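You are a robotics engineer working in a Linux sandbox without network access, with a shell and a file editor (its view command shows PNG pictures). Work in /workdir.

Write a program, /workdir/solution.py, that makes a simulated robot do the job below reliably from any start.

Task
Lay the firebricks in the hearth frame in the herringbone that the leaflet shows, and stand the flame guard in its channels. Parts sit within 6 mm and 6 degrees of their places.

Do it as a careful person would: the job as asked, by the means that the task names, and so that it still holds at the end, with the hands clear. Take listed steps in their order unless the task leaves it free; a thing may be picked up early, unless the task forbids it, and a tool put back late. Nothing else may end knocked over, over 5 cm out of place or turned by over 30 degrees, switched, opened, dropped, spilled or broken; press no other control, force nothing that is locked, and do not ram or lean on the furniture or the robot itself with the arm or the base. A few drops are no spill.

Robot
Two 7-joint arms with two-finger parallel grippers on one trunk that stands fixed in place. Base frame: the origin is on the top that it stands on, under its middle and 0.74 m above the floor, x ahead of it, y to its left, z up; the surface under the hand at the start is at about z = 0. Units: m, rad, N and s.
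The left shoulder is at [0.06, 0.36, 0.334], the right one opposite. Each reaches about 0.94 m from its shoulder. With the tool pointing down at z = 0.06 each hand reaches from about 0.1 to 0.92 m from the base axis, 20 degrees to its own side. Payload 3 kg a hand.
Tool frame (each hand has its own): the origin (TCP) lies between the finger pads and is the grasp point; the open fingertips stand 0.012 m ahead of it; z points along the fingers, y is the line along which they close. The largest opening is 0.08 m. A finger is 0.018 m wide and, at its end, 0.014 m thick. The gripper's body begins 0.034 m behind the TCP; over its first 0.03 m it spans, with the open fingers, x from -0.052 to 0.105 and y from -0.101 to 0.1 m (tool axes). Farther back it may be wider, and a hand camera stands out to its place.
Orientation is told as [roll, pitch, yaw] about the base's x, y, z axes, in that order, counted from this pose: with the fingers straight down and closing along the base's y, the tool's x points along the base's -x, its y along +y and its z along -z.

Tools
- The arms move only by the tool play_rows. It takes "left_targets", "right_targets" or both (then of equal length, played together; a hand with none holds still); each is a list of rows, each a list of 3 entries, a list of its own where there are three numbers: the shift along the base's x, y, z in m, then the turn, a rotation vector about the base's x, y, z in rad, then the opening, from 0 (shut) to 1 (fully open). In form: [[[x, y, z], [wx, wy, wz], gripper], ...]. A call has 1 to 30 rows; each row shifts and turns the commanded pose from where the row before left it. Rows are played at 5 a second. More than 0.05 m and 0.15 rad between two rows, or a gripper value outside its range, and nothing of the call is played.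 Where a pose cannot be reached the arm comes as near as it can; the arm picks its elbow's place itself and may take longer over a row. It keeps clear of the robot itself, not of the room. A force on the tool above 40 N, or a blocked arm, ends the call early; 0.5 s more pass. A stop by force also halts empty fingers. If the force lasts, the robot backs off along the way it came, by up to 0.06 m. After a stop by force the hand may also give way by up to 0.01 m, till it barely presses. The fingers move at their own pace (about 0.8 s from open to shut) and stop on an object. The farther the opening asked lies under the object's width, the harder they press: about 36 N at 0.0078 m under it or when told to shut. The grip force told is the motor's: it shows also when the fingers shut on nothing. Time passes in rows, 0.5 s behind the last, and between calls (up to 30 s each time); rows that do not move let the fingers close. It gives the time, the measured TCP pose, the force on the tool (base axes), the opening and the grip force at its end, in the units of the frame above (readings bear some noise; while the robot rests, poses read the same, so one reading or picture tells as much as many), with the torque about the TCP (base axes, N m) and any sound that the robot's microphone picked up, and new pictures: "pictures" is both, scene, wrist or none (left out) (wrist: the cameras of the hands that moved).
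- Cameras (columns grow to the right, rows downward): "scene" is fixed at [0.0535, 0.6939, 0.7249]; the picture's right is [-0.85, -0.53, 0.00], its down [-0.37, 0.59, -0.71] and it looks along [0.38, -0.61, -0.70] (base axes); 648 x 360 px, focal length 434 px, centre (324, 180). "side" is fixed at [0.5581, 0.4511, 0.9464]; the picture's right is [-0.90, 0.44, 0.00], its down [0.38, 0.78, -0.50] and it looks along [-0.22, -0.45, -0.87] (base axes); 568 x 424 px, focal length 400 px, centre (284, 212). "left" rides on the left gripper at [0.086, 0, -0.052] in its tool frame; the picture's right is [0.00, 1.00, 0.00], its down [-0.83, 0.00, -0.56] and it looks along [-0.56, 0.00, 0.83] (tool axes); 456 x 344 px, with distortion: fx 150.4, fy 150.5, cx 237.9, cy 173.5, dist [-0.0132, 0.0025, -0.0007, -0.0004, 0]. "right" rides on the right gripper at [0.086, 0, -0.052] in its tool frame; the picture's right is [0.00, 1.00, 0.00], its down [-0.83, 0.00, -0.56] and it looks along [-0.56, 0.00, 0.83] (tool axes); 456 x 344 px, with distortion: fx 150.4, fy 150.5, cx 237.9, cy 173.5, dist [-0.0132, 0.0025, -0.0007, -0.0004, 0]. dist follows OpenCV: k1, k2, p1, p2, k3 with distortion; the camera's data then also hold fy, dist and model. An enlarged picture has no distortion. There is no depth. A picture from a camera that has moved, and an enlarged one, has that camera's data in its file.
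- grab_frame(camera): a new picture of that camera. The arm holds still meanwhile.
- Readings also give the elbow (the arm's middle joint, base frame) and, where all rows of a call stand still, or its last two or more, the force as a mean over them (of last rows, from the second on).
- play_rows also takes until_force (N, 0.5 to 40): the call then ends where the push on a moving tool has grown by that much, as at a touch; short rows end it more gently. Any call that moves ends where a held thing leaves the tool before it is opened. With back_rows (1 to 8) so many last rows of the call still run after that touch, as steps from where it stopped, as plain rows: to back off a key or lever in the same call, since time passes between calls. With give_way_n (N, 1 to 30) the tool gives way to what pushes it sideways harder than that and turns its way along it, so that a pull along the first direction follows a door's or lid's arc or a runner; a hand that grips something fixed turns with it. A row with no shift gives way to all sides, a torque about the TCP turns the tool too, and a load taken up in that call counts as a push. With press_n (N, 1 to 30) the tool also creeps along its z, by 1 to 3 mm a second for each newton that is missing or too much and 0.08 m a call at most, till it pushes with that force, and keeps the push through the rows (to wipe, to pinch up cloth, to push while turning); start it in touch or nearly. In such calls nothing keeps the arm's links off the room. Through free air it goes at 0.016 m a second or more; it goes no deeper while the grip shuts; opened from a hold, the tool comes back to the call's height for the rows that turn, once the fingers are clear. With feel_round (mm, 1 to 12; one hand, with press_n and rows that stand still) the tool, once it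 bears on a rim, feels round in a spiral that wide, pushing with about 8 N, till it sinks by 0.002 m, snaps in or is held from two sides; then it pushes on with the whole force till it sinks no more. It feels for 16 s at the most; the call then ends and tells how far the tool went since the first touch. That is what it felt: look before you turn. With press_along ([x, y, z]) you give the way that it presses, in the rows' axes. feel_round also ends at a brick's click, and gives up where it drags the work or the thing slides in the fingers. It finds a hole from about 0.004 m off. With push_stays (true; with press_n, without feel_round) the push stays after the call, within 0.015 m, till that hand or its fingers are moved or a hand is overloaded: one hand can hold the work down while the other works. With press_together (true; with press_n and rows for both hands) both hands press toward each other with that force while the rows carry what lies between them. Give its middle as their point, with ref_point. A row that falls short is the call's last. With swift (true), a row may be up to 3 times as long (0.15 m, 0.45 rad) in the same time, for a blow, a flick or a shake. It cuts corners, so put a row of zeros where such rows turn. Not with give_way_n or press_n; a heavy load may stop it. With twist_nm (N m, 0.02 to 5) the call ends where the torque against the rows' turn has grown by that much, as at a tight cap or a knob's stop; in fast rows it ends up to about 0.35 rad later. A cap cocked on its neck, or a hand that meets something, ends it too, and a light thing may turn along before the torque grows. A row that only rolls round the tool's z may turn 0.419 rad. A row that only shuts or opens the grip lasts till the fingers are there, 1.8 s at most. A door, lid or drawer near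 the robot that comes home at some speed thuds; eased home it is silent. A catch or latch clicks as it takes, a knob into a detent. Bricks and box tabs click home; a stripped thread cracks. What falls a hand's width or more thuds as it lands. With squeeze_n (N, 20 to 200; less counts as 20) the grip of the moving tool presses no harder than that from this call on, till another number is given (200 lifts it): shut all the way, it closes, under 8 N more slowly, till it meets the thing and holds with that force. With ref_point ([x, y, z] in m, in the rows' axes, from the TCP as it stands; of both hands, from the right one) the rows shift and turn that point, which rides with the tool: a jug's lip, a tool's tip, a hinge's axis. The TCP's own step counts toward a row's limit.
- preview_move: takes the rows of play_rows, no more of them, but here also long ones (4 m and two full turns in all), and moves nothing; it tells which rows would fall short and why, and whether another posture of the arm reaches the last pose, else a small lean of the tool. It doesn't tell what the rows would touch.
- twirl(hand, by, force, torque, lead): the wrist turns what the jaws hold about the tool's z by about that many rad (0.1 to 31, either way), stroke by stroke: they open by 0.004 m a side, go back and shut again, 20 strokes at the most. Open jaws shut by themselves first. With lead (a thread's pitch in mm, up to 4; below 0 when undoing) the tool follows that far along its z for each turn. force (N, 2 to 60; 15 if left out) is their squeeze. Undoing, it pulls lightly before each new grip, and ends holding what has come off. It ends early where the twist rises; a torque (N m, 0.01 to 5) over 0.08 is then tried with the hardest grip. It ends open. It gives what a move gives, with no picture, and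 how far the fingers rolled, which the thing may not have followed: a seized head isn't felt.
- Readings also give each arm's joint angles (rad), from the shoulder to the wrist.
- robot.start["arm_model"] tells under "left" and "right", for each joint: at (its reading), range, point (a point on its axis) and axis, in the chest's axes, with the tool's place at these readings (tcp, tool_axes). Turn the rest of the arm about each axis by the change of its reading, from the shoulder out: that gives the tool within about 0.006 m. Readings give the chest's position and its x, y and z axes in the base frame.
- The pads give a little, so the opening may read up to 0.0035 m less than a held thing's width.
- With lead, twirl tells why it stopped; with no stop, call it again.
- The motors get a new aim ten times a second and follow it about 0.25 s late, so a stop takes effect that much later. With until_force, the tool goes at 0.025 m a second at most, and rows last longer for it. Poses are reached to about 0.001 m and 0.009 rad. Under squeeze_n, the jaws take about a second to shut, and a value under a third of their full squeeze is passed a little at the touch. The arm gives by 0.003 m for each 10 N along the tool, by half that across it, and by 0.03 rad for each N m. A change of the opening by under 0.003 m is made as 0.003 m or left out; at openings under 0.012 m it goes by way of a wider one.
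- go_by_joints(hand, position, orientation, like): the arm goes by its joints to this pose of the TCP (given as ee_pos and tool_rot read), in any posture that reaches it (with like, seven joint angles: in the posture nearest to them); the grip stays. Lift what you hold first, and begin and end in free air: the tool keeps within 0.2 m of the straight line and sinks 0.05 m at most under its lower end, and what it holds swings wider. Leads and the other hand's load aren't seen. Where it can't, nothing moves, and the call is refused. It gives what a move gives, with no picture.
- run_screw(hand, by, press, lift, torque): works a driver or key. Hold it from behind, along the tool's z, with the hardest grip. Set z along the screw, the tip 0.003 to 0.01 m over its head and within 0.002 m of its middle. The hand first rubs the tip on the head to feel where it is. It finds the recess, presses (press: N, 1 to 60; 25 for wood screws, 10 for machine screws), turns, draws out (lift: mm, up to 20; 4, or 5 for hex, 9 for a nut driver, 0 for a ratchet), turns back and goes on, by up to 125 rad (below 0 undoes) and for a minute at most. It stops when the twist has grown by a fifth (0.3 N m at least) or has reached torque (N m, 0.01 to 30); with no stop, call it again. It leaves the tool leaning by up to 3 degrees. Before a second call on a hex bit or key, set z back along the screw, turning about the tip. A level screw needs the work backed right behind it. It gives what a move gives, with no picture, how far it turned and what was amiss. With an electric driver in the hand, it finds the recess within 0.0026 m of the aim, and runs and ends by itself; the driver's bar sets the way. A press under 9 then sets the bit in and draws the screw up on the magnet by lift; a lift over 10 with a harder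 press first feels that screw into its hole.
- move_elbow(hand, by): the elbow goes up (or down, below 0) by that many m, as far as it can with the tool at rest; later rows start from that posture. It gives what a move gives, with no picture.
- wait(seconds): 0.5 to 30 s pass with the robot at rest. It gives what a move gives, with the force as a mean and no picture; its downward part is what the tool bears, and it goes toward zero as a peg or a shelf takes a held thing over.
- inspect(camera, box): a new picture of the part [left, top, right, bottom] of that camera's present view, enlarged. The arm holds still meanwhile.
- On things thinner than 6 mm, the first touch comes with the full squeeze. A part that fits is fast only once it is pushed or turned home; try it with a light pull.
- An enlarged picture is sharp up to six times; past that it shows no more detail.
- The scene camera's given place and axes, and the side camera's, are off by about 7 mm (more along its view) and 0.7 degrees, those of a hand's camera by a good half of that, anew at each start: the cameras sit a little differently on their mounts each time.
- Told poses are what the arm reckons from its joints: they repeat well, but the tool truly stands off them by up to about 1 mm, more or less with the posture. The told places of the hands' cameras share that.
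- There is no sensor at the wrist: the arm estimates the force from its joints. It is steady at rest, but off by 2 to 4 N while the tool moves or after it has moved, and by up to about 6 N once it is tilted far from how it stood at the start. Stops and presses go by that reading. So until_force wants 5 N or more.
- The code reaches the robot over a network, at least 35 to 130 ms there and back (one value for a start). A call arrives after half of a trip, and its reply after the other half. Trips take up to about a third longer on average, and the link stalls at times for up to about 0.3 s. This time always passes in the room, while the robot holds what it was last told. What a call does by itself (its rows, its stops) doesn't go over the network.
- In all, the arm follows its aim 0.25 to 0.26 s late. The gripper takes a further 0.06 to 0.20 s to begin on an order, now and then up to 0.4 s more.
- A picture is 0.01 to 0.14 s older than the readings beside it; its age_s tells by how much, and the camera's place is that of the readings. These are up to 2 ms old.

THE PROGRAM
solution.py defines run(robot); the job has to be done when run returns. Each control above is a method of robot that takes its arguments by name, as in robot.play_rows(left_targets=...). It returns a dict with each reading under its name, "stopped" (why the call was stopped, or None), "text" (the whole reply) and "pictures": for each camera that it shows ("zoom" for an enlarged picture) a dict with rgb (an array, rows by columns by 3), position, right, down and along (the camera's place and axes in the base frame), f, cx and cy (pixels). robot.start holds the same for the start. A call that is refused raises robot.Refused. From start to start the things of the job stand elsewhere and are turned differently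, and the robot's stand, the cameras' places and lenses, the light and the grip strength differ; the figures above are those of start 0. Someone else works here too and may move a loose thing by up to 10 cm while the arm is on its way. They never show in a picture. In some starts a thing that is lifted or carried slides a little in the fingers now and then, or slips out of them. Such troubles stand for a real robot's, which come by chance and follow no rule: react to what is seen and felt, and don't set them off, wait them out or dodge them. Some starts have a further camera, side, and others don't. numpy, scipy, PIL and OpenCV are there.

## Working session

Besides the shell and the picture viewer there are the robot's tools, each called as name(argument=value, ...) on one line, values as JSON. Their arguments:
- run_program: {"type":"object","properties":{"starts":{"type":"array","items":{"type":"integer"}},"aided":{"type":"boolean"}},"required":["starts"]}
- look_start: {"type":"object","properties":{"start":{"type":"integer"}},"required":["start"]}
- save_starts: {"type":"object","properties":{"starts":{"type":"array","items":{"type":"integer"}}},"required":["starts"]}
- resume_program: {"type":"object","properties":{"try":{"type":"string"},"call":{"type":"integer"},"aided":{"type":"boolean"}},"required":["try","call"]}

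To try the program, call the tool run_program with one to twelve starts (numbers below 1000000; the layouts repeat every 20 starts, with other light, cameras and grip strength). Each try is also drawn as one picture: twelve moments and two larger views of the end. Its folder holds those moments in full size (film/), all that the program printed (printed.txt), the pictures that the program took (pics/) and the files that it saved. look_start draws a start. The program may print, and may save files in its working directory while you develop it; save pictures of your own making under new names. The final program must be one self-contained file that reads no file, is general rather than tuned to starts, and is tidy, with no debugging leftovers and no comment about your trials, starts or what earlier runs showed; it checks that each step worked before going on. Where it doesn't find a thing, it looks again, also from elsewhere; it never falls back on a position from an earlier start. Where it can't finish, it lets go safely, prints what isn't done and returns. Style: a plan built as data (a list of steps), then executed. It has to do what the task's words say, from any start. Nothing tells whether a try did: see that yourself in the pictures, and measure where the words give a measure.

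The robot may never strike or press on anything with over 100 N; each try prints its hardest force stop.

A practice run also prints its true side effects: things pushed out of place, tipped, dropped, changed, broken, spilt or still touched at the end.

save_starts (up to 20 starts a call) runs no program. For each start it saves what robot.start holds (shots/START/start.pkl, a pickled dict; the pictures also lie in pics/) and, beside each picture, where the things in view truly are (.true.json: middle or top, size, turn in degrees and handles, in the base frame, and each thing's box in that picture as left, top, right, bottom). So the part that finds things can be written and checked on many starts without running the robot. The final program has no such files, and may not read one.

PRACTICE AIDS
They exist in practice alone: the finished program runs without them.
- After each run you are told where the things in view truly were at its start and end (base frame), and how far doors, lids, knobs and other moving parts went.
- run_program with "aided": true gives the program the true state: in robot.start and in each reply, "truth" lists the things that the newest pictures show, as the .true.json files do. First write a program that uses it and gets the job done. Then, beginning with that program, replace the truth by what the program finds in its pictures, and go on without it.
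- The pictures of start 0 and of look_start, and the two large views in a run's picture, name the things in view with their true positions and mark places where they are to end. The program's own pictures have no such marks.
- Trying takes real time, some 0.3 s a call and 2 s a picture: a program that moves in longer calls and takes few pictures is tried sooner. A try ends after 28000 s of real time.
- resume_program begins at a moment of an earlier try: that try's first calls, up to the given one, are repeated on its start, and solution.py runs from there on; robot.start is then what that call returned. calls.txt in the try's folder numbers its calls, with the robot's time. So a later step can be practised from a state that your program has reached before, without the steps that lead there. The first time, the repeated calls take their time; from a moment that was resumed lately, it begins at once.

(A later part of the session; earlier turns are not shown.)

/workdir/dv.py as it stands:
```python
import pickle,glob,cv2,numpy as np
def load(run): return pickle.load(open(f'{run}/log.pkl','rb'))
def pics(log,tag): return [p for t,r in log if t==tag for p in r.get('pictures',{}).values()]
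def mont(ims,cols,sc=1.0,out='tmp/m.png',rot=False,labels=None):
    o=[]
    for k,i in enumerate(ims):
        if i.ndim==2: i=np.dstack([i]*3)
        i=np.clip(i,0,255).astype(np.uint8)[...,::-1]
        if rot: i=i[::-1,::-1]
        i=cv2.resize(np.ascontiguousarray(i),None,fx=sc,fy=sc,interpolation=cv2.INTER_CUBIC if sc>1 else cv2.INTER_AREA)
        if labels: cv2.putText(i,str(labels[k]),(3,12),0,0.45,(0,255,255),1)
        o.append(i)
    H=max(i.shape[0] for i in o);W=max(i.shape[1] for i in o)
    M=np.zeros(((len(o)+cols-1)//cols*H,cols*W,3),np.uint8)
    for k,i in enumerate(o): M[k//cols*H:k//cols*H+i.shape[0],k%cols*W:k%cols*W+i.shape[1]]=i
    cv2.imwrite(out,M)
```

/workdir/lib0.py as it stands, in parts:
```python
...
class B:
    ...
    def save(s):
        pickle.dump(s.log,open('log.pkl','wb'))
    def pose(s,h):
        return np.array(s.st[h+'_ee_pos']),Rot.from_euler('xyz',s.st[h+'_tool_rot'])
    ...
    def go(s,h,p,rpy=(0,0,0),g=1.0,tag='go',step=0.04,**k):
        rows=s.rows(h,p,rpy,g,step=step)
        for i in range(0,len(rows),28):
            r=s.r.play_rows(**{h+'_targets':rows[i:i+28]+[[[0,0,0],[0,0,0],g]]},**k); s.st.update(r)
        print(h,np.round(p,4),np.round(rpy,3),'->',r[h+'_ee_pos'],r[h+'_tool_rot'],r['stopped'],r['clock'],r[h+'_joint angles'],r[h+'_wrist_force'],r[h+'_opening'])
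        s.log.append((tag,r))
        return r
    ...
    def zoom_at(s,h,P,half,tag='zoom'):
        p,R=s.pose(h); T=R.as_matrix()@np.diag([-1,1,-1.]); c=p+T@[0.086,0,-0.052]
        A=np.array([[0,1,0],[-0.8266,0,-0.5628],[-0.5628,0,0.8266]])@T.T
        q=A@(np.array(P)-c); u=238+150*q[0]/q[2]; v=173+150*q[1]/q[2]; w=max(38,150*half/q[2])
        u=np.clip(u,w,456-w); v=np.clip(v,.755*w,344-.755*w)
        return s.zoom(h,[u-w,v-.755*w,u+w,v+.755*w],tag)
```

View /workdir/tmp/m.png

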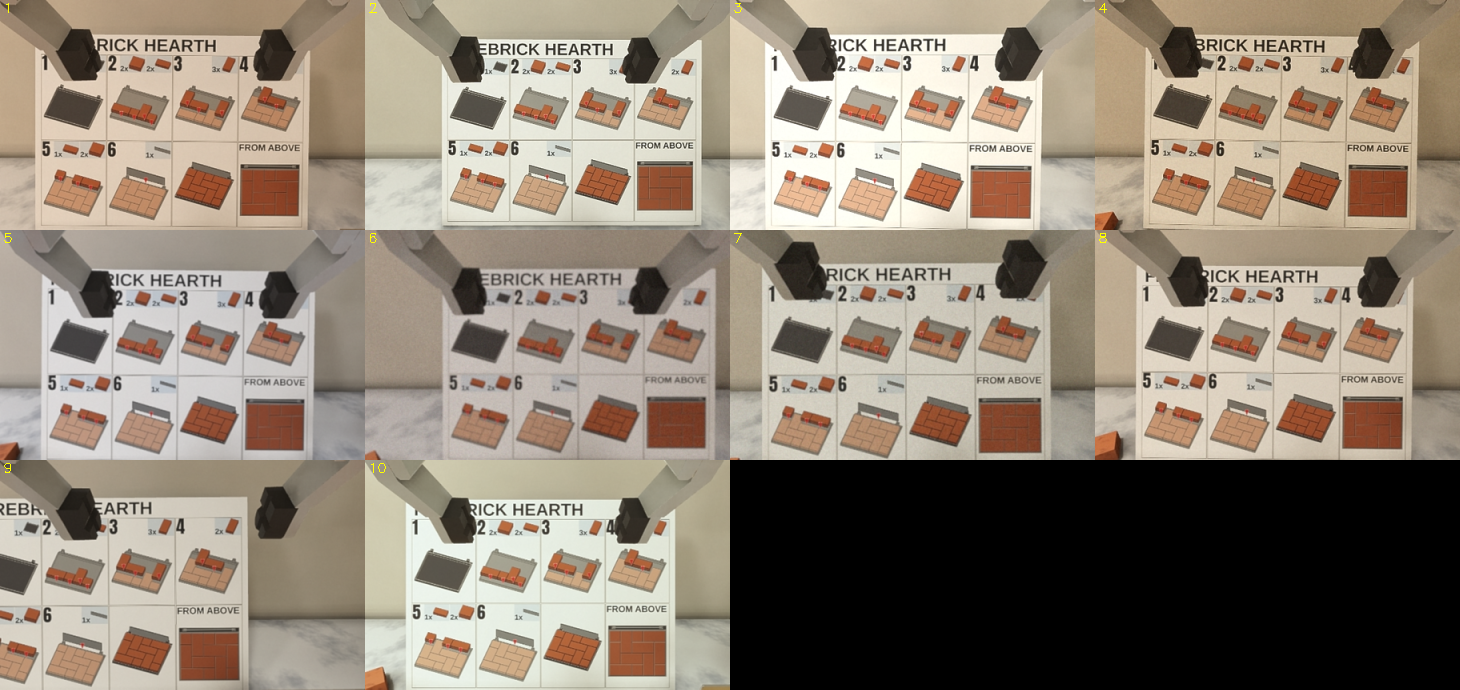

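```bash
cd /workdir; sed -i 's/^        print(h,np.round/        P(h,np.round/' lib0.py; cat >> lib0.py <<'EOF'
def P(*a):
    print(*a,file=open('out.txt','a'))
EOF
cat lib0.py > solution.py; cat >> solution.py <<'EOF'
def run(robot):
    b=B(robot)
    c=np.array([0.294,-0.054,0]); Rf=Rot.from_euler('z',-101,degrees=True)
    F=lambda x,y,z=0: c+Rf.apply([x,y,z])
    b.go('right',(0.45,-0.42,0.30),(0,0,0))
    b.go('left',(0.45,0.2,0.30),(0,0,0))
    # frame views
    pts=[F(-0.11,0.105,0.015),F(0.11,0.105,0.015),F(-0.125,-0.11,0.005),F(0.125,-0.11,0.005)]
    for p,rpy in [((0.42,-0.04,0.2),(0,0.45,0)),((0.36,0.0,0.12),(0,0.3,0)),((0.40,-0.12,0.12),(0,0.3,-0.8)),((0.36,0.0,0.12),(0,0.3,0.8)),((0.43,0.02,0.10),(0,0.6,0)),((0.42,-0.17,0.10),(0,0.6,0)),((0.38,-0.04,0.06),(0,0,0))]:
        b.go('left',p,rpy,pictures='wrist',tag='fv')
        for q in pts: b.zoom_at('left',q,0.03,'fz')
    # probe heights
    for q in [F(0,0),F(-0.128,0),F(0,0.105),F(-0.16,0.15)]:
        b.go('left',(q[0],q[1],0.05),(0,0,0),g=0)
        r=b.go('left',(q[0],q[1],0.003),(0,0,0),g=0,step=0.003,until_force=8)
        P(r['text'][:400])
        b.go('left',(q[0],q[1],0.05),(0,0,0),g=0)
    b.go('left',(0.42,-0.1,0.2),(0,0,0))
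    # guard views
    g=[np.array([0.49,-0.368,0.02])+Rot.from_euler('z',-93,degrees=True).apply([s*0.105,0,0]) for s in (-1,1)]
    b.go('right',(0.40,-0.55,0.35),(0,0,0))
    for p,rpy in [((0.45,-0.28,0.14),(0,0.2,0)),((0.47,-0.27,0.14),(0,0.0,-1.4))]:
        b.go('left',p,rpy,pictures='wrist',tag='gv')
        for q in g: b.zoom_at('left',q,0.04,'gz')
    b.go('left',(0.40,0.0,0.25),(0,0,-1.57))
    b.go('left',(0.40,0.0,0.20),(0.7,0,-1.57)[::1] if False else (0,-0.6,-1.57))
    for yaw,g in ((0,1),(0,0.6),(1.57,0.6)):
        b.go('right',(0.40,-0.22,0.16),(0,0,yaw),g=g)
        b.zoom_at('left',(0.40,-0.22,0.19),0.13,'hz')
        b.zoom_at('left',(0.40,-0.22,0.17),0.05,'hz')
    b.go('right',(0.45,-0.40,0.25),(0,0,0))
    b.go('left',(0.45,0.3,0.25),(0,0,0))
    for h,p,yaw in [('left',(0.236,0.32,0.036),0),('left',(0.232,0.217,0.036),0),('right',(0.224,-0.29,0.036),1.2),('right',(0.226,-0.442,0.036),0.5)]:
        t=time.time()
        rows=b.rows(h,(p[0],p[1],0.12),(0,0,yaw),1,n=1)+[[[0,0,p[2]-0.12],[0,0,0],1]]
        r=robot.preview_move(**{h+'_targets':rows})
        P(h,p,time.time()-t,{k:v for k,v in r.items() if k not in('truth',)})
    b.save()
EOF
```

```text
(no output)
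```

run_program(starts=[0])

```text
start 0: the program crashed; ended at 20 s after 37 calls; force stops 0; side effects: none; picture: runs/005_start0/film.png
truly, at the start (base frame, m): hearth frame middle [0.294, -0.054, 0.015], turned -101.0 degrees; long firebrick middle [0.346, -0.499, 0.018], turned 86.0 degrees; square firebrick middle [0.442, -0.398, 0.019], turned 72.0 degrees; long firebrick middle [0.329, -0.293, 0.019], turned -93.0 degrees; square firebrick middle [0.447, -0.285, 0.019], turned -30.0 degrees; long firebrick middle [0.226, -0.442, 0.019], turned 28.0 degrees; long firebrick middle [0.224, -0.29, 0.019], turned -18.0 degrees; long firebrick middle [0.32, 0.371, 0.019], turned 82.0 degrees; long firebrick middle [0.497, 0.264, 0.019], turned -173.0 degrees; long firebrick middle [0.232, 0.217, 0.019], turned -93.0 degrees; square firebrick middle [0.368, 0.25, 0.019], turned -135.0 degrees; square firebrick middle [0.437, 0.373, 0.019], turned -152.0 degrees; long firebrick middle [0.236, 0.32, 0.019], turned -91.0 degrees; flame guard middle [0.49, -0.368, 0.038], turned -93.0 degrees; firebrick hearth leaflet middle [0.646, -0.067, 0.133], turned -91.0 degrees; parts board middle [0.351, 0.277, 0.004], turned -93.0 degrees
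truly, at the end (base frame, m): hearth frame middle [0.294, -0.054, 0.015], turned -101.0 degrees; long firebrick middle [0.346, -0.499, 0.018], turned 86.0 degrees; square firebrick middle [0.442, -0.398, 0.019], turned 72.0 degrees; long firebrick middle [0.329, -0.293, 0.019], turned -93.0 degrees; square firebrick middle [0.447, -0.285, 0.019], turned -30.0 degrees; long firebrick middle [0.226, -0.442, 0.019], turned 28.0 degrees; long firebrick middle [0.224, -0.29, 0.019], turned -18.0 degrees; long firebrick middle [0.32, 0.371, 0.019], turned 82.0 degrees; long firebrick middle [0.497, 0.264, 0.019], turned -173.0 degrees; long firebrick middle [0.232, 0.217, 0.019], turned -93.0 degrees; square firebrick middle [0.368, 0.25, 0.019], turned -135.0 degrees; square firebrick middle [0.437, 0.373, 0.019], turned -152.0 degrees; long firebrick middle [0.236, 0.32, 0.019], turned -91.0 degrees; flame guard middle [0.49, -0.368, 0.038], turned -93.0 degrees; firebrick hearth leaflet middle [0.646, -0.067, 0.133], turned -91.0 degrees; parts board middle [0.356, -0.361, 0.017], turned -93.0 degrees
Traceback (most recent call last):
  File "solution.py", line 42, in run
    for q in pts: b.zoom_at('left',q,0.03,'fz')
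                  ~~~~~~~~~^^^^^^^^^^^^^^^^^^^^
  File "solution.py", line 29, in zoom_at
    return s.zoom(h,[u-w,v-.755*w,u+w,v+.755*w],tag)
           ~~~~~~^^^^^^^^^^^^^^^^^^^^^^^^^^^^^^^^^^^
  File "solution.py", line 22, in zoom
    z=s.r.inspect(camera=h,box=[int(v) for v in box]); z=dict(z); z['hand']=h; z['pose']=(s.st.get(h+'_ee_pos'),s.st.get(h+'_tool_rot'))
Refused: -209 is not a number from 0 to 456
```

```bash
cd /workdir; R=$(ls -d runs/* | tail -1); echo $R; cut -c1-700 $R/out.txt | grep -v '^left_\|^right_'; python3 -c "
from dv import *
L=load('$R')
z=[p['rgb'] for p in pics(L,'fz')]
mont([z[i] for i in (0,1,2,3,4,5,8,9,12,13,16,21,24,25,6,10)],4,0.9,rot=True)
mont([p['rgb'] for p in pics(L,'gz')+pics(L,'gv')+pics(L,'hz')],4,0.9,rot=True,out='tmp/m2.png')
"
```

```text
runs/005_start0
right [ 0.45 -0.42  0.3 ] [0 0 0] -> [0.4497, -0.4196, 0.2998] [0.0, -0.002, 0.0] None 1.8 [-0.047, -0.435, -0.101, 2.602, -0.051, 0.97, -0.11] [-0.9, 0.9, 0.9] 0.0801
left [0.45 0.2  0.3 ] [0 0 0] -> [0.4501, 0.2001, 0.3002] [0.0, -0.002, 0.0] None 3.3 [0.244, -0.346, 0.14, 2.522, 0.058, 0.962, 0.344] [1.3, 2.6, -0.7] 0.0801
left [ 0.42 -0.04  0.2 ] [0.   0.45 0.  ] -> [0.42, -0.0404, 0.2002] [0.003, 0.452, 0.002] None 5.5 [0.431, 0.335, 0.333, 1.972, 0.213, 1.194, 0.654] [0.3, 1.2, 0.7] 0.0801
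left [0.36 0.   0.12] [0.  0.3 0. ] -> [0.36, 0.0007, 0.1206] [-0.006, 0.302, 0.0] None 7.2 [0.468, 0.244, 0.346, 2.36, 0.201, 0.766, 0.653] [1.0, 0.8, -0.1] 0.0801
left [ 0.4  -0.12  0.12] [ 0.   0.3 -0.8] -> [0.4002, -0.1199, 0.1194] [0.004, 0.296, -0.801] None 9.4 [0.607, 0.59, 0.375, 1.81, -0.185, 1.082, 0.264] [-0.2, 1.1, -0.3] 0.0801
left [0.36 0.   0.12] [0.  0.3 0.8] -> [0.3594, 0.0004, 0.1193] [-0.005, 0.302, 0.798] None 12.8 [0.501, 0.182, 0.328, 2.496, 0.515, 0.51, 1.166] [0.2, 1.9, -0.8] 0.0801
left [0.43 0.02 0.1 ] [0.  0.6 0. ] -> [0.4302, 0.0201, 0.0996] [0.002, 0.601, 0.001] None 15.3 [0.349, 0.513, 0.295, 2.007, 0.222, 1.143, 0.501] [-0.3, 0.9, 0.8] 0.0801
left [ 0.42 -0.17  0.1 ] [0.  0.6 0. ] -> [0.4199, -0.1708, 0.1004] [0.004, 0.601, 0.003] None 17.4 [0.59, 0.845, 0.344, 1.457, 0.202, 1.278, 0.78] [-0.9, 0.1, 1.1] 0.0801
left [ 0.38 -0.04  0.06] [0 0 0] -> [0.3797, -0.0389, 0.0597] [-0.002, -0.004, 0.0] None 19.4 [0.763, 0.414, 0.117, 2.344, -0.131, 0.386, 0.991] [0.2, 0.5, -0.7] 0.0801Traceback (most recent call last):
  File "<string>", line 3, in <module>
    L=load('runs/005_start0')
  File "/workdir/dv.py", line 2, in load
    def load(run): return pickle.load(open(f'{run}/log.pkl','rb'))
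                                      ~~~~^^^^^^^^^^^^^^^^^^^^^^^
FileNotFoundError: [Errno 2] No such file or directory: 'runs/005_start0/log.pkl'
```

View /workdir/tmp/m.png

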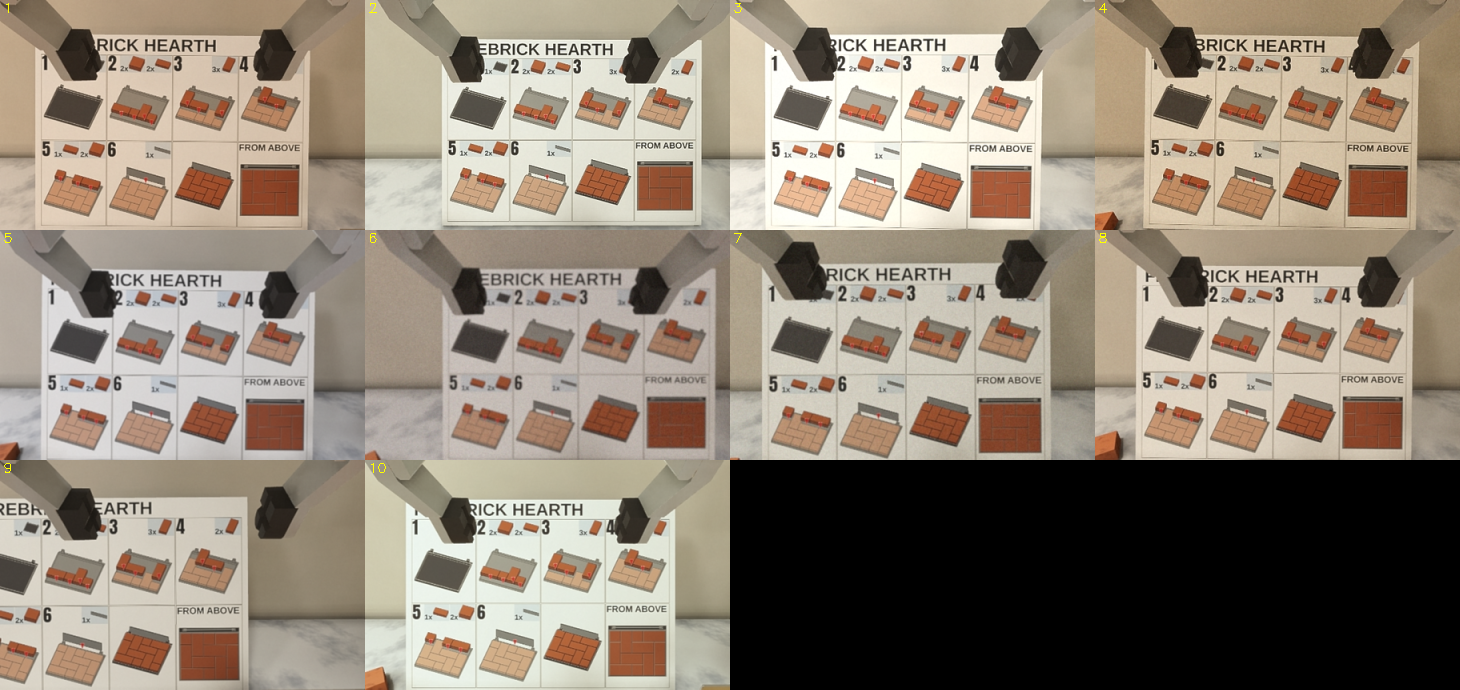

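View /workdir/tmp/m2.png

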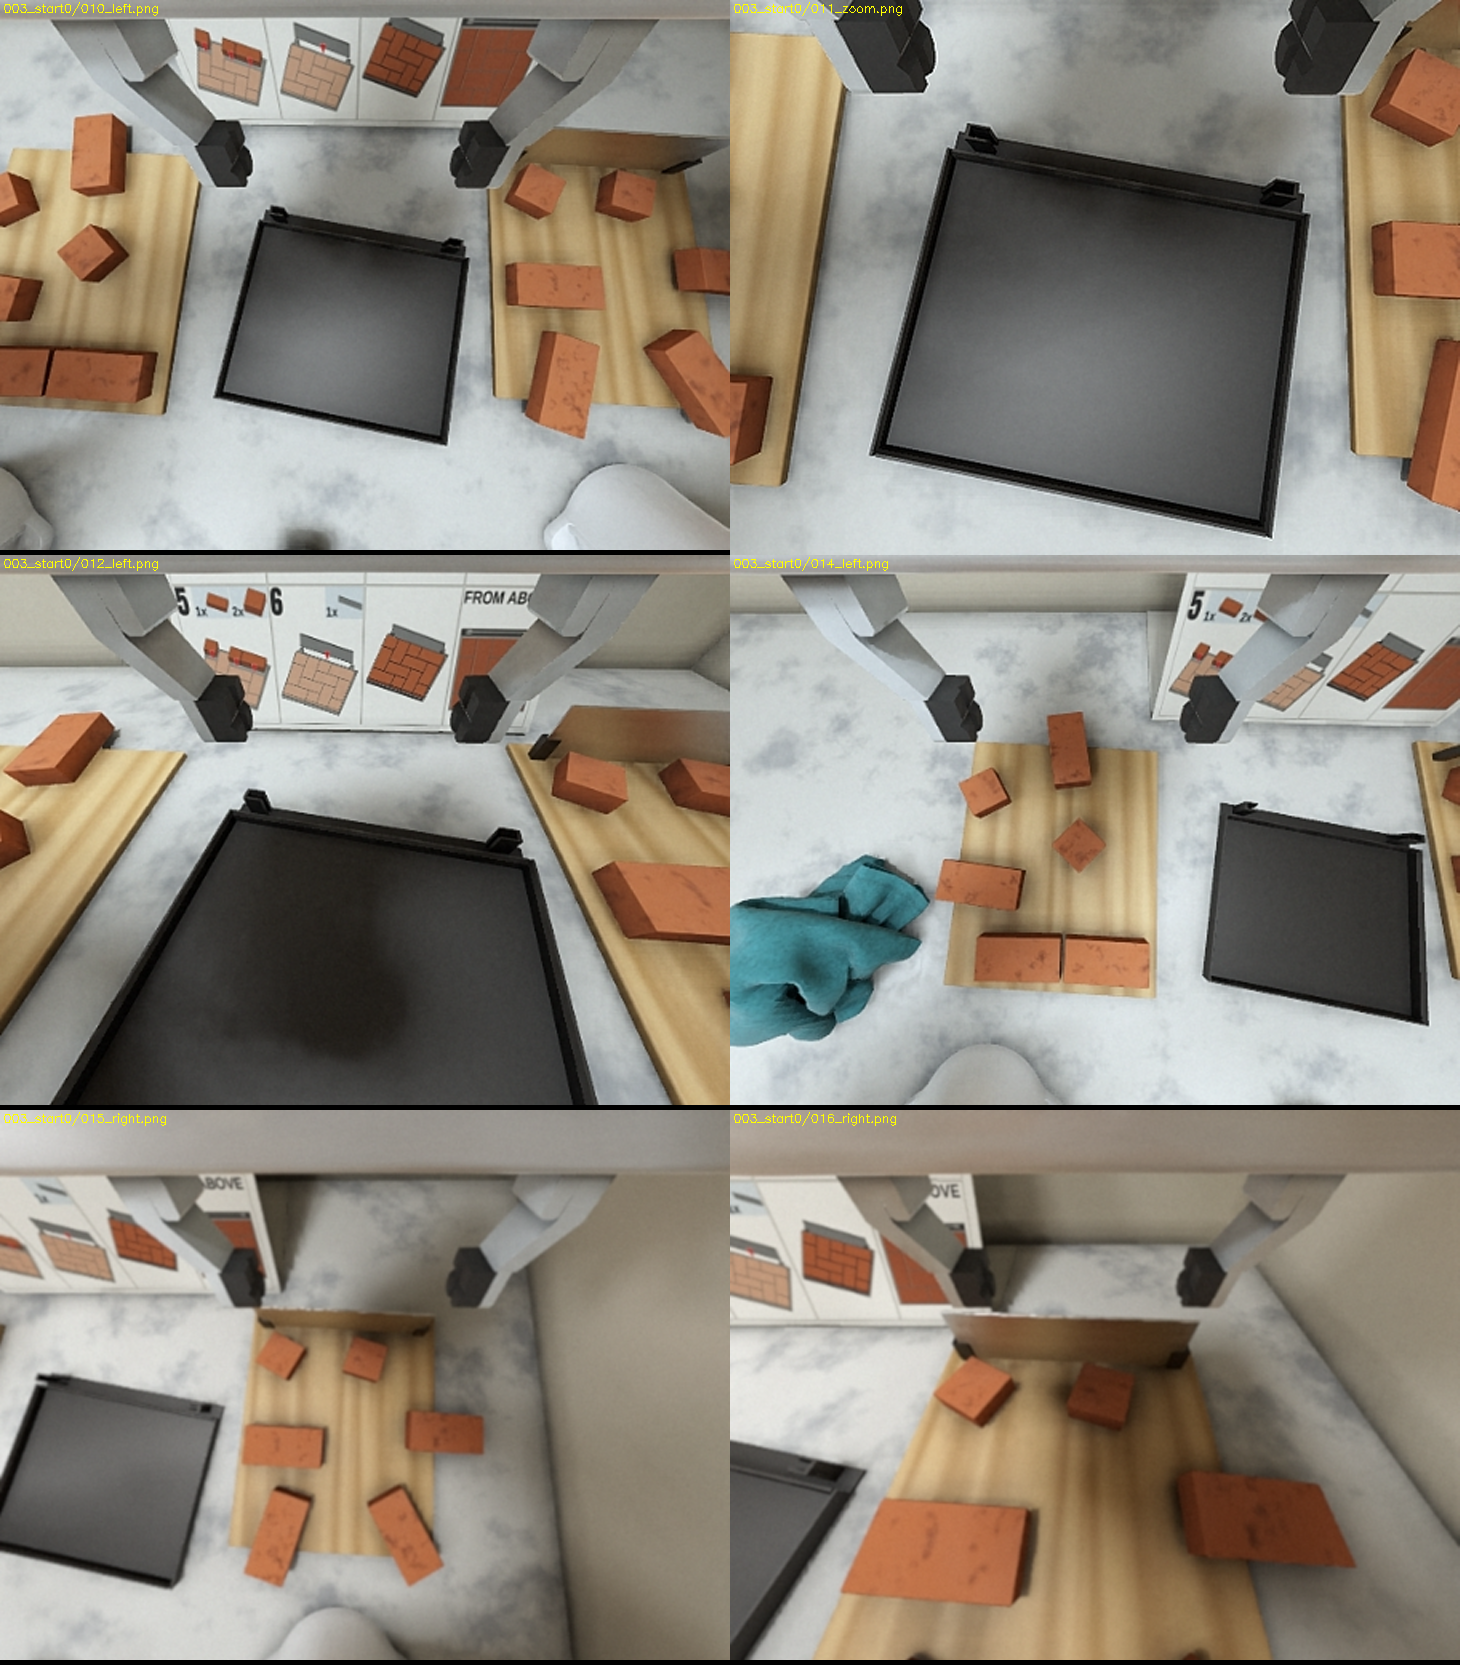

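```bash
cd /workdir; rm tmp/*.png; sed -i 's/w=max(38,150\*half\/q\[2\])/w=min(220,max(38,150*half\/q[2]))/' lib0.py solution.py
```

```text
(no output)
```

run_program(starts=[0], aided=true)

```text
start 0: the program ran to its end; ended at 69 s after 74 calls; force stops 2, the hardest at 40 N; side effects: none; picture: runs/006_start0/film.png
truly, at the start (base frame, m): hearth frame middle [0.294, -0.054, 0.015], turned -101.0 degrees; long firebrick middle [0.346, -0.499, 0.018], turned 86.0 degrees; square firebrick middle [0.442, -0.398, 0.019], turned 72.0 degrees; long firebrick middle [0.329, -0.293, 0.019], turned -93.0 degrees; square firebrick middle [0.447, -0.285, 0.019], turned -30.0 degrees; long firebrick middle [0.226, -0.442, 0.019], turned 28.0 degrees; long firebrick middle [0.224, -0.29, 0.019], turned -18.0 degrees; long firebrick middle [0.32, 0.371, 0.019], turned 82.0 degrees; long firebrick middle [0.497, 0.264, 0.019], turned -173.0 degrees; long firebrick middle [0.232, 0.217, 0.019], turned -93.0 degrees; square firebrick middle [0.368, 0.25, 0.019], turned -135.0 degrees; square firebrick middle [0.437, 0.373, 0.019], turned -152.0 degrees; long firebrick middle [0.236, 0.32, 0.019], turned -91.0 degrees; flame guard middle [0.49, -0.368, 0.038], turned -93.0 degrees; firebrick hearth leaflet middle [0.646, -0.067, 0.133], turned -91.0 degrees; parts board middle [0.351, 0.277, 0.004], turned -93.0 degrees
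truly, at the end (base frame, m): hearth frame middle [0.294, -0.054, 0.015], turned -101.0 degrees; long firebrick middle [0.346, -0.499, 0.018], turned 86.0 degrees; square firebrick middle [0.442, -0.398, 0.019], turned 72.0 degrees; long firebrick middle [0.329, -0.293, 0.019], turned -93.0 degrees; square firebrick middle [0.447, -0.285, 0.019], turned -30.0 degrees; long firebrick middle [0.226, -0.442, 0.019], turned 28.0 degrees; long firebrick middle [0.224, -0.29, 0.019], turned -18.0 degrees; long firebrick middle [0.32, 0.371, 0.019], turned 82.0 degrees; long firebrick middle [0.497, 0.264, 0.019], turned -173.0 degrees; long firebrick middle [0.232, 0.217, 0.019], turned -93.0 degrees; square firebrick middle [0.368, 0.25, 0.019], turned -135.0 degrees; square firebrick middle [0.437, 0.373, 0.019], turned -152.0 degrees; long firebrick middle [0.236, 0.32, 0.019], turned -91.0 degrees; flame guard middle [0.49, -0.368, 0.038], turned -93.0 degrees; parts board middle [0.356, -0.361, 0.017], turned -93.0 degrees; parts board middle [0.351, 0.277, 0.004], turned -93.0 degrees
```

```bash
cd /workdir; R=$(ls -d runs/* | tail -1); echo $R; tail -n +10 $R/out.txt | cut -c1-700 | grep -v '^left_\|^right_'; python3 -c "
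from dv import *
L=load('$R')
z=[p['rgb'] for p in pics(L,'fz')]
mont([255*(z[i]/255)**0.6 for i in (0,1,2,3,4,5,8,9,12,13,16,21)],4,1.0,rot=True)
mont([p['rgb'] for p in pics(L,'gz')+pics(L,'gv')+pics(L,'hz')],4,0.9,rot=True,out='tmp/m2.png')
"
```

```text
runs/006_start0
left [ 0.294 -0.054  0.05 ] [0 0 0] -> [0.2936, -0.0541, 0.0493] [0.002, -0.002, -0.006] None 21.0 [0.911, 0.38, 0.122, 2.456, -0.155, 0.312, 1.168] [1.4, 2.5, -0.5] 0.0
left [ 0.294 -0.054  0.003] [0 0 0] -> [0.2942, -0.0545, 0.0164] [0.002, 0.0, 0.004] stopped in row 13 (left hand): the force on the tool changed by as much as was asked; the commanded pose now lies on the row's line, as far along as the tool got 24.3 [0.937, 0.478, 0.089, 2.426, -0.178, 0.244, 1.192] [2.1, 3.4, 0.6] 0.0
clock: 24.3
left [ 0.294 -0.054  0.05 ] [0 0 0] -> [0.2931, -0.0532, 0.05] [0.001, -0.002, -0.005] None 25.3 [0.911, 0.377, 0.122, 2.459, -0.154, 0.311, 1.164] [0.2, 0.5, -0.9] 0.0
left [0.3184 0.0716 0.05  ] [0 0 0] -> [0.3188, 0.0716, 0.0498] [-0.004, 0.005, 0.002] None 26.8 [0.693, 0.239, 0.113, 2.735, -0.127, 0.171, 0.932] [1.7, 2.7, -0.9] 0.0
left [0.3184 0.0716 0.003 ] [0 0 0] -> [0.3189, 0.0706, 0.0282] [-0.002, 0.003, 0.002] stopped in row 9 (left hand): the force on the tool passed its limit at 40 N (the readings are from after the stop); the commanded pose is now the measured one 29.2 [0.73, 0.319, 0.07, 2.714, -0.159, 0.112, 0.956] [0.6, 1.8, 0.3] 0.0
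clock: 29.2
left [0.3184 0.0716 0.05  ] [0 0 0] -> [0.3184, 0.0721, 0.0502] [-0.002, 0.003, 0.002] None 30.1 [0.695, 0.237, 0.112, 2.738, -0.131, 0.169, 0.934] [0.3, 0.7, -0.4] 0.0
left [ 0.3971 -0.074   0.05  ] [0 0 0] -> [0.3971, -0.0745, 0.0503] [0.002, -0.003, 0.004] None 32.0 [0.792, 0.508, 0.108, 2.201, -0.133, 0.44, 1.009] [0.2, 2.0, -2.4] 0.0
left [ 0.3971 -0.074   0.003 ] [0 0 0] -> [0.3972, -0.0742, 0.0281] [0.002, -0.003, 0.002] stopped in row 9 (left hand): the force on the tool changed by as much as was asked; the commanded pose now lies on the row's line, as far along as the tool got 34.4 [0.799, 0.564, 0.096, 2.185, -0.141, 0.4, 1.016] [0.5, 1.6, -0.7] 0.0
clock: 34.4
left [ 0.3971 -0.074   0.05  ] [0 0 0] -> [0.3967, -0.0736, 0.0501] [-0.003, 0.004, -0.007] None 35.5 [0.778, 0.508, 0.119, 2.203, -0.124, 0.436, 0.99] [0.5, 2.7, -1.4] 0.0
left [0.4718 0.0744 0.05  ] [0 0 0] -> [0.4721, 0.074, 0.0504] [-0.002, -0.004, 0.0] None 37.3 [0.504, 0.419, 0.087, 2.374, -0.106, 0.347, 0.684] [1.0, 0.9, -0.3] 0.0
left [0.4718 0.0744 0.003 ] [0 0 0] -> [0.4723, 0.074, 0.0122] [0.007, 0.0, 0.0] stopped in row 15 (left hand): the force on the tool passed its limit at 40 N (the readings are from after the stop); the commanded pose is now the measured one 40.7 [0.527, 0.525, 0.061, 2.337, -0.127, 0.284, 0.703] [1.5, 2.0, -1.0] 0.0
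clock: 40.7
left [0.4718 0.0744 0.05  ] [0 0 0] -> [0.4719, 0.0749, 0.0502] [0.0, -0.004, 0.0] None 41.7 [0.506, 0.419, 0.084, 2.375, -0.106, 0.347, 0.684] [0.4, 0.4, -1.2] 0.0
left [ 0.42 -0.1   0.2 ] [0 0 0] -> [0.4193, -0.1005, 0.1998] [0.004, 0.004, 0.004] None 43.6 [0.716, 0.278, 0.199, 2.07, -0.075, 0.805, 0.963] [1.6, 0.6, -0.7] 0.0796
right [ 0.4  -0.55  0.35] [0 0 0] -> [0.3998, -0.5496, 0.35] [0.002, 0.0, 0.002] None 45.2 [-0.187, -0.527, -0.291, 2.524, -0.159, 1.131, -0.374] [0.7, 3.9, -2.0] 0.0801
left [ 0.45 -0.28  0.14] [0.  0.2 0. ] -> [0.4497, -0.2796, 0.14] [-0.009, 0.201, -0.007] None 47.1 [0.838, 0.949, 0.239, 1.112, -0.024, 1.199, 0.991] [1.0, 1.8, -0.2] 0.0796
left [ 0.47 -0.27  0.14] [ 0.   0.  -1.4] -> [0.4699, -0.2696, 0.1405] [-0.002, 0.0, -1.396] None 50.2 [0.733, 0.899, 0.382, 1.255, -0.342, 1.051, -0.243] [1.3, 1.0, 0.1] 0.0796
left [0.4  0.   0.25] [ 0.    0.   -1.57] -> [0.4002, 0.0002, 0.2496] [0.005, -0.002, -1.567] None 52.8 [0.298, -0.056, 0.515, 2.358, 0.033, 0.827, -0.778] [2.6, 1.5, -1.3] 0.0796
left [0.4 0.  0.2] [ 0.   -0.6  -1.57] -> [0.4006, -0.0002, 0.2] [0.005, -0.597, -1.57] None 54.5 [0.389, -0.014, 0.414, 2.538, 1.22, 0.431, -1.859] [0.9, 2.3, -0.2] 0.0796
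right [ 0.4  -0.22  0.16] [0 0 0] -> [0.3994, -0.2199, 0.1602] [-0.001, 0.0, 0.0] None 57.3 [0.178, -0.206, 0.234, 2.824, 0.093, 0.52, 0.328] [-0.5, -0.6, -0.1] 0.0801
right [ 0.4  -0.22  0.16] [0 0 0] -> [0.401, -0.2199, 0.1602] [0.0, 0.0, 0.0] None 58.4 [0.176, -0.202, 0.232, 2.82, 0.093, 0.52, 0.325] [-0.8, -0.8, 0.3] 0.0479
right [ 0.4  -0.22  0.16] [0.   0.   1.57] -> [0.4, -0.2198, 0.1601] [0.002, 0.0, 1.574] None 61.7 [0.377, -0.199, 0.016, 2.824, 0.007, 0.52, -1.189] [0.1, -0.7, 1.1] 0.0479
right [ 0.45 -0.4   0.25] [0 0 0] -> [0.4503, -0.4002, 0.2503] [0.004, 0.0, -0.005] None 65.0 [-0.084, -0.356, -0.019, 2.677, -0.005, 0.82, -0.094] [0.2, -0.6, 0.1] 0.0801
left [0.45 0.3  0.25] [0 0 0] -> [0.4492, 0.3001, 0.2509] [-0.002, -0.002, 0.0] None 68.4 [-0.335, -0.398, 0.499, 2.669, 0.255, 0.841, -0.04] [1.5, -0.1, -0.9] 0.0796
left (0.236, 0.32, 0.036) 0.2530369758605957 {'stopped': None, 'text': 'left hand would fall short: row 1, 2 (row 1: joint 4 at its end (1 is at the shoulder); short by 0.092 m and 0.0 rad; no clear posture reaches the last pose from here; it does with the tool turned by [0.0, 0.524, 0.0] rad about the base axes)', 'left hand would fall short': 'row 1, 2 (row 1: joint 4 at its end (1 is at the shoulder); short by 0.092 m and 0.0 rad; no clear posture reaches the last pose from here; it does with the tool turned by [0.0, 0.524, 0.0] rad about the base axes)', 'pictures': {}}
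left (0.232, 0.217, 0.036) 0.25917577743530273 {'stopped': None, 'text': 'left hand would fall short: row 1, 2 (row 1: joint 2, 4 at its end (1 is at the shoulder); short by 0.066 m and 0.0 rad; another posture of the arm reaches the last pose)', 'left hand would fall short': 'row 1, 2 (row 1: joint 2, 4 at its end (1 is at the shoulder); short by 0.066 m and 0.0 rad; another posture of the arm reaches the last pose)', 'pictures': {}}
right (0.224, -0.29, 0.036) 0.2344062328338623 {'stopped': None, 'text': "right hand would fall short: row 1, 2 (row 1: the arm would meet the robot's body; short by 0.13 m and 0.559 rad; another posture of the arm reaches the last pose)", 'right hand would fall short': "row 1, 2 (row 1: the arm would meet the robot's body; short by 0.13 m and 0.559 rad; another posture of the arm reaches the last pose)", 'pictures': {}}
right (0.226, -0.442, 0.036) 0.2632777690887451 {'stopped': None, 'text': 'right hand would fall short: row 1, 2 (row 1: joint 2, 4 at its end (1 is at the shoulder); short by 0.094 m and 0.192 rad; another posture of the arm reaches the last pose)', 'right hand would fall short': 'row 1, 2 (row 1: joint 2, 4 at its end (1 is at the shoulder); short by 0.094 m and 0.192 rad; another posture of the arm reaches the last pose)', 'pictures': {}}
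```

View /workdir/tmp/m.png

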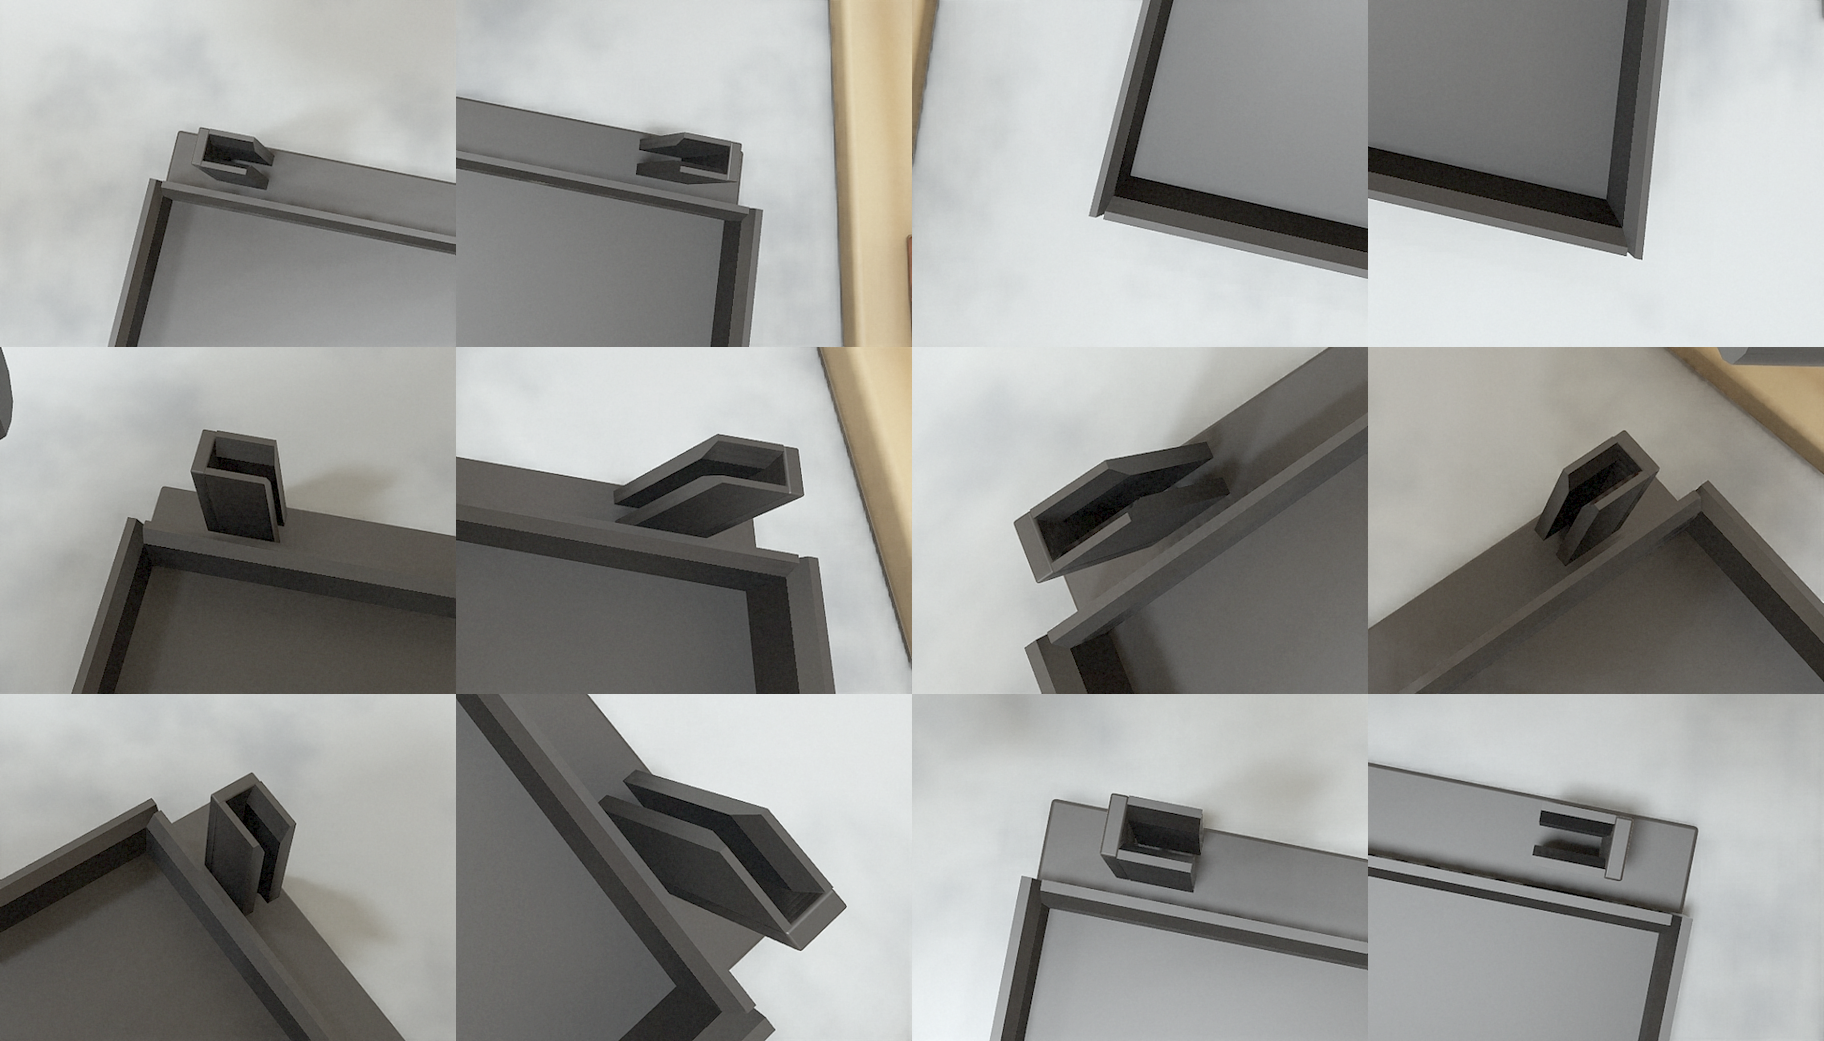

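View /workdir/tmp/m2.png

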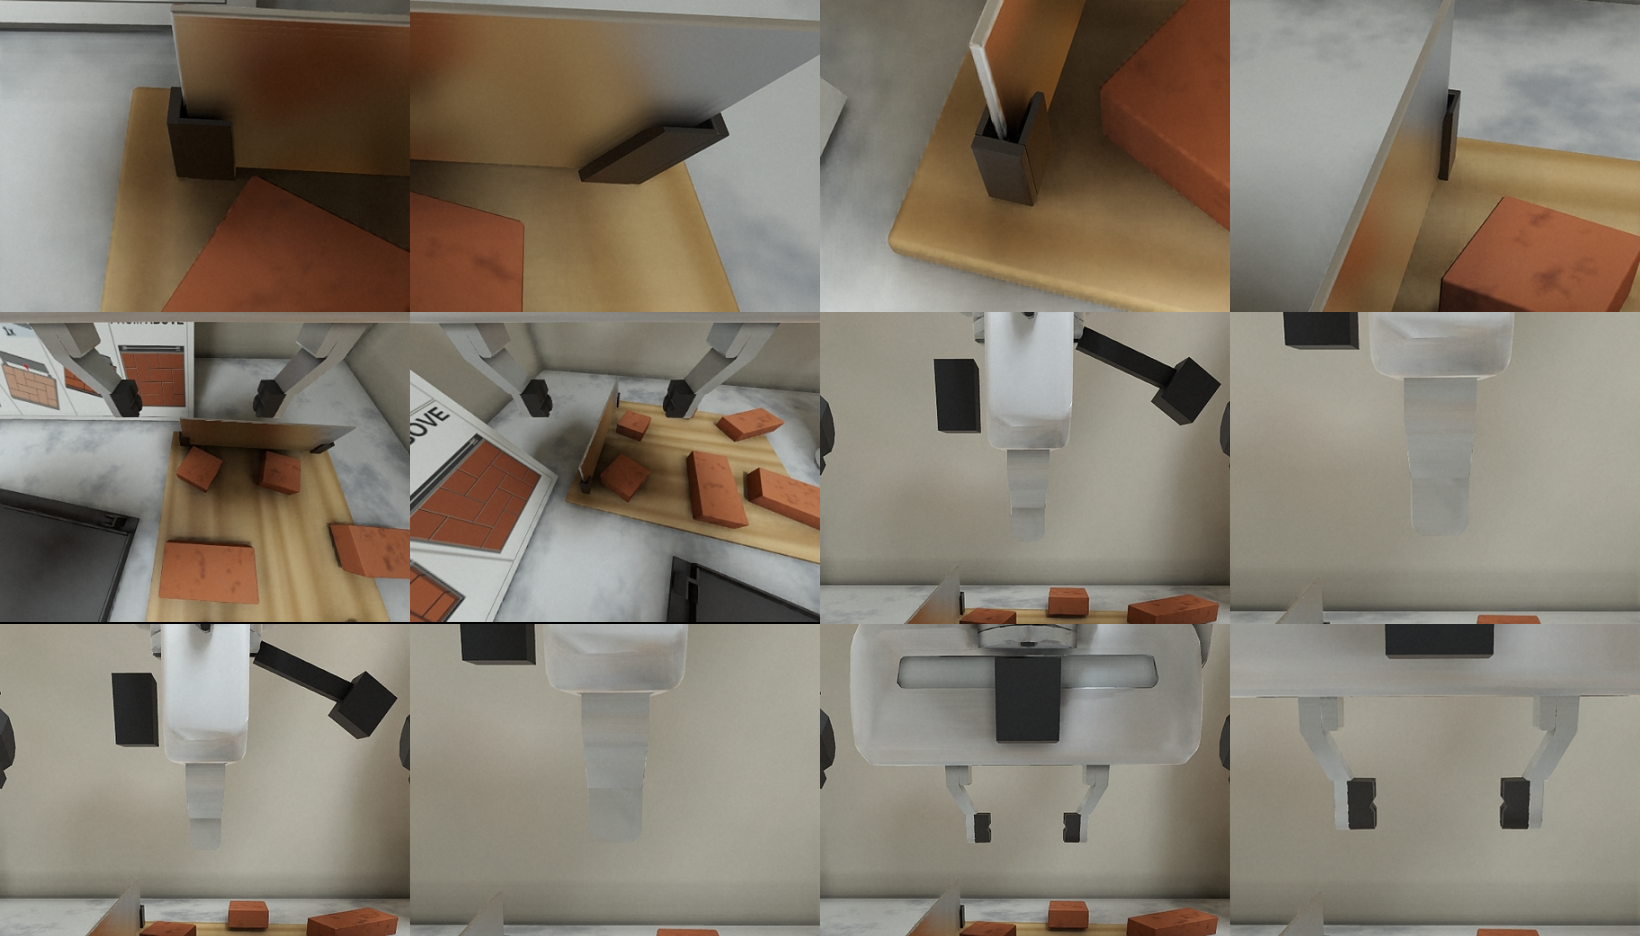

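```bash
cd /workdir; python3 - <<'EOF'
import json,glob,pickle,numpy as np
T={}
for s in range(20):
    th={}
    for f in sorted(glob.glob(f'shots/{s}/pics/*.true.json')):
        for t in json.load(open(f))['things']: th[(t['name'],tuple(t['centre']))]=t
    T[s]=list(th.values())
pickle.dump(T,open('truth20.pkl','wb'))
Q=[]
for s in T:
    for t in T[s]:
        if t['name'].endswith('firebrick'):
            x,y,_=t['centre']
            if np.hypot(x-0.06,abs(y)-0.36)<0.29: Q.append((s,t['name'][0],x,y,t['yaw']))
print(len(Q))
src=open('lib0.py').read()+f"\nQ={Q}\n"+'''
def run(robot):
    b=B(robot); out=[]
    b.go('right',(0.42,-0.45,0.48)); b.go('left',(0.42,0.45,0.48))
    for s,k,x,y,yaw in Q:
        for h in ('left','right'):
            for a in ((0,180) if k=='l' else (0,90,180,270)):
                w=np.radians((yaw+a+180)%360-180)
                p0,R0=b.pose(h)
                rows=[[[x-p0[0],y-p0[1],0.15-p0[2]],[0,0,w],0.8],[[0,0,0.036-0.15],[0,0,0],0.8]]
                r=robot.preview_move(**{h+'_targets':rows})
                out.append((s,k,x,y,yaw,h,w,r['text']))
    b.log.append(('q',{'q':out})); b.save()
'''
open('solution.py','w').write(src)
EOF
```

```text
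106
```

run_program(starts=[0], aided=true)

```text
start 0: the program ran to its end; ended at 34 s after 462 calls; force stops 0; side effects: none; picture: runs/007_start0/film.png
truly, at the start (base frame, m): hearth frame middle [0.294, -0.054, 0.015], turned -101.0 degrees; long firebrick middle [0.346, -0.499, 0.018], turned 86.0 degrees; square firebrick middle [0.442, -0.398, 0.019], turned 72.0 degrees; long firebrick middle [0.329, -0.293, 0.019], turned -93.0 degrees; square firebrick middle [0.447, -0.285, 0.019], turned -30.0 degrees; long firebrick middle [0.226, -0.442, 0.019], turned 28.0 degrees; long firebrick middle [0.224, -0.29, 0.019], turned -18.0 degrees; long firebrick middle [0.32, 0.371, 0.019], turned 82.0 degrees; long firebrick middle [0.497, 0.264, 0.019], turned -173.0 degrees; long firebrick middle [0.232, 0.217, 0.019], turned -93.0 degrees; square firebrick middle [0.368, 0.25, 0.019], turned -135.0 degrees; square firebrick middle [0.437, 0.373, 0.019], turned -152.0 degrees; long firebrick middle [0.236, 0.32, 0.019], turned -91.0 degrees; flame guard middle [0.49, -0.368, 0.038], turned -93.0 degrees; firebrick hearth leaflet middle [0.646, -0.067, 0.133], turned -91.0 degrees; parts board middle [0.351, 0.277, 0.004], turned -93.0 degrees
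truly, at the end (base frame, m): hearth frame middle [0.294, -0.054, 0.015], turned -101.0 degrees; long firebrick middle [0.346, -0.499, 0.018], turned 86.0 degrees; square firebrick middle [0.442, -0.398, 0.019], turned 72.0 degrees; long firebrick middle [0.329, -0.293, 0.019], turned -93.0 degrees; square firebrick middle [0.447, -0.285, 0.019], turned -30.0 degrees; long firebrick middle [0.226, -0.442, 0.019], turned 28.0 degrees; long firebrick middle [0.224, -0.29, 0.019], turned -18.0 degrees; long firebrick middle [0.32, 0.371, 0.019], turned 82.0 degrees; long firebrick middle [0.497, 0.264, 0.019], turned -173.0 degrees; long firebrick middle [0.232, 0.217, 0.019], turned -93.0 degrees; square firebrick middle [0.368, 0.25, 0.019], turned -135.0 degrees; square firebrick middle [0.437, 0.373, 0.019], turned -152.0 degrees; long firebrick middle [0.236, 0.32, 0.019], turned -91.0 degrees; flame guard middle [0.49, -0.368, 0.038], turned -93.0 degrees
```

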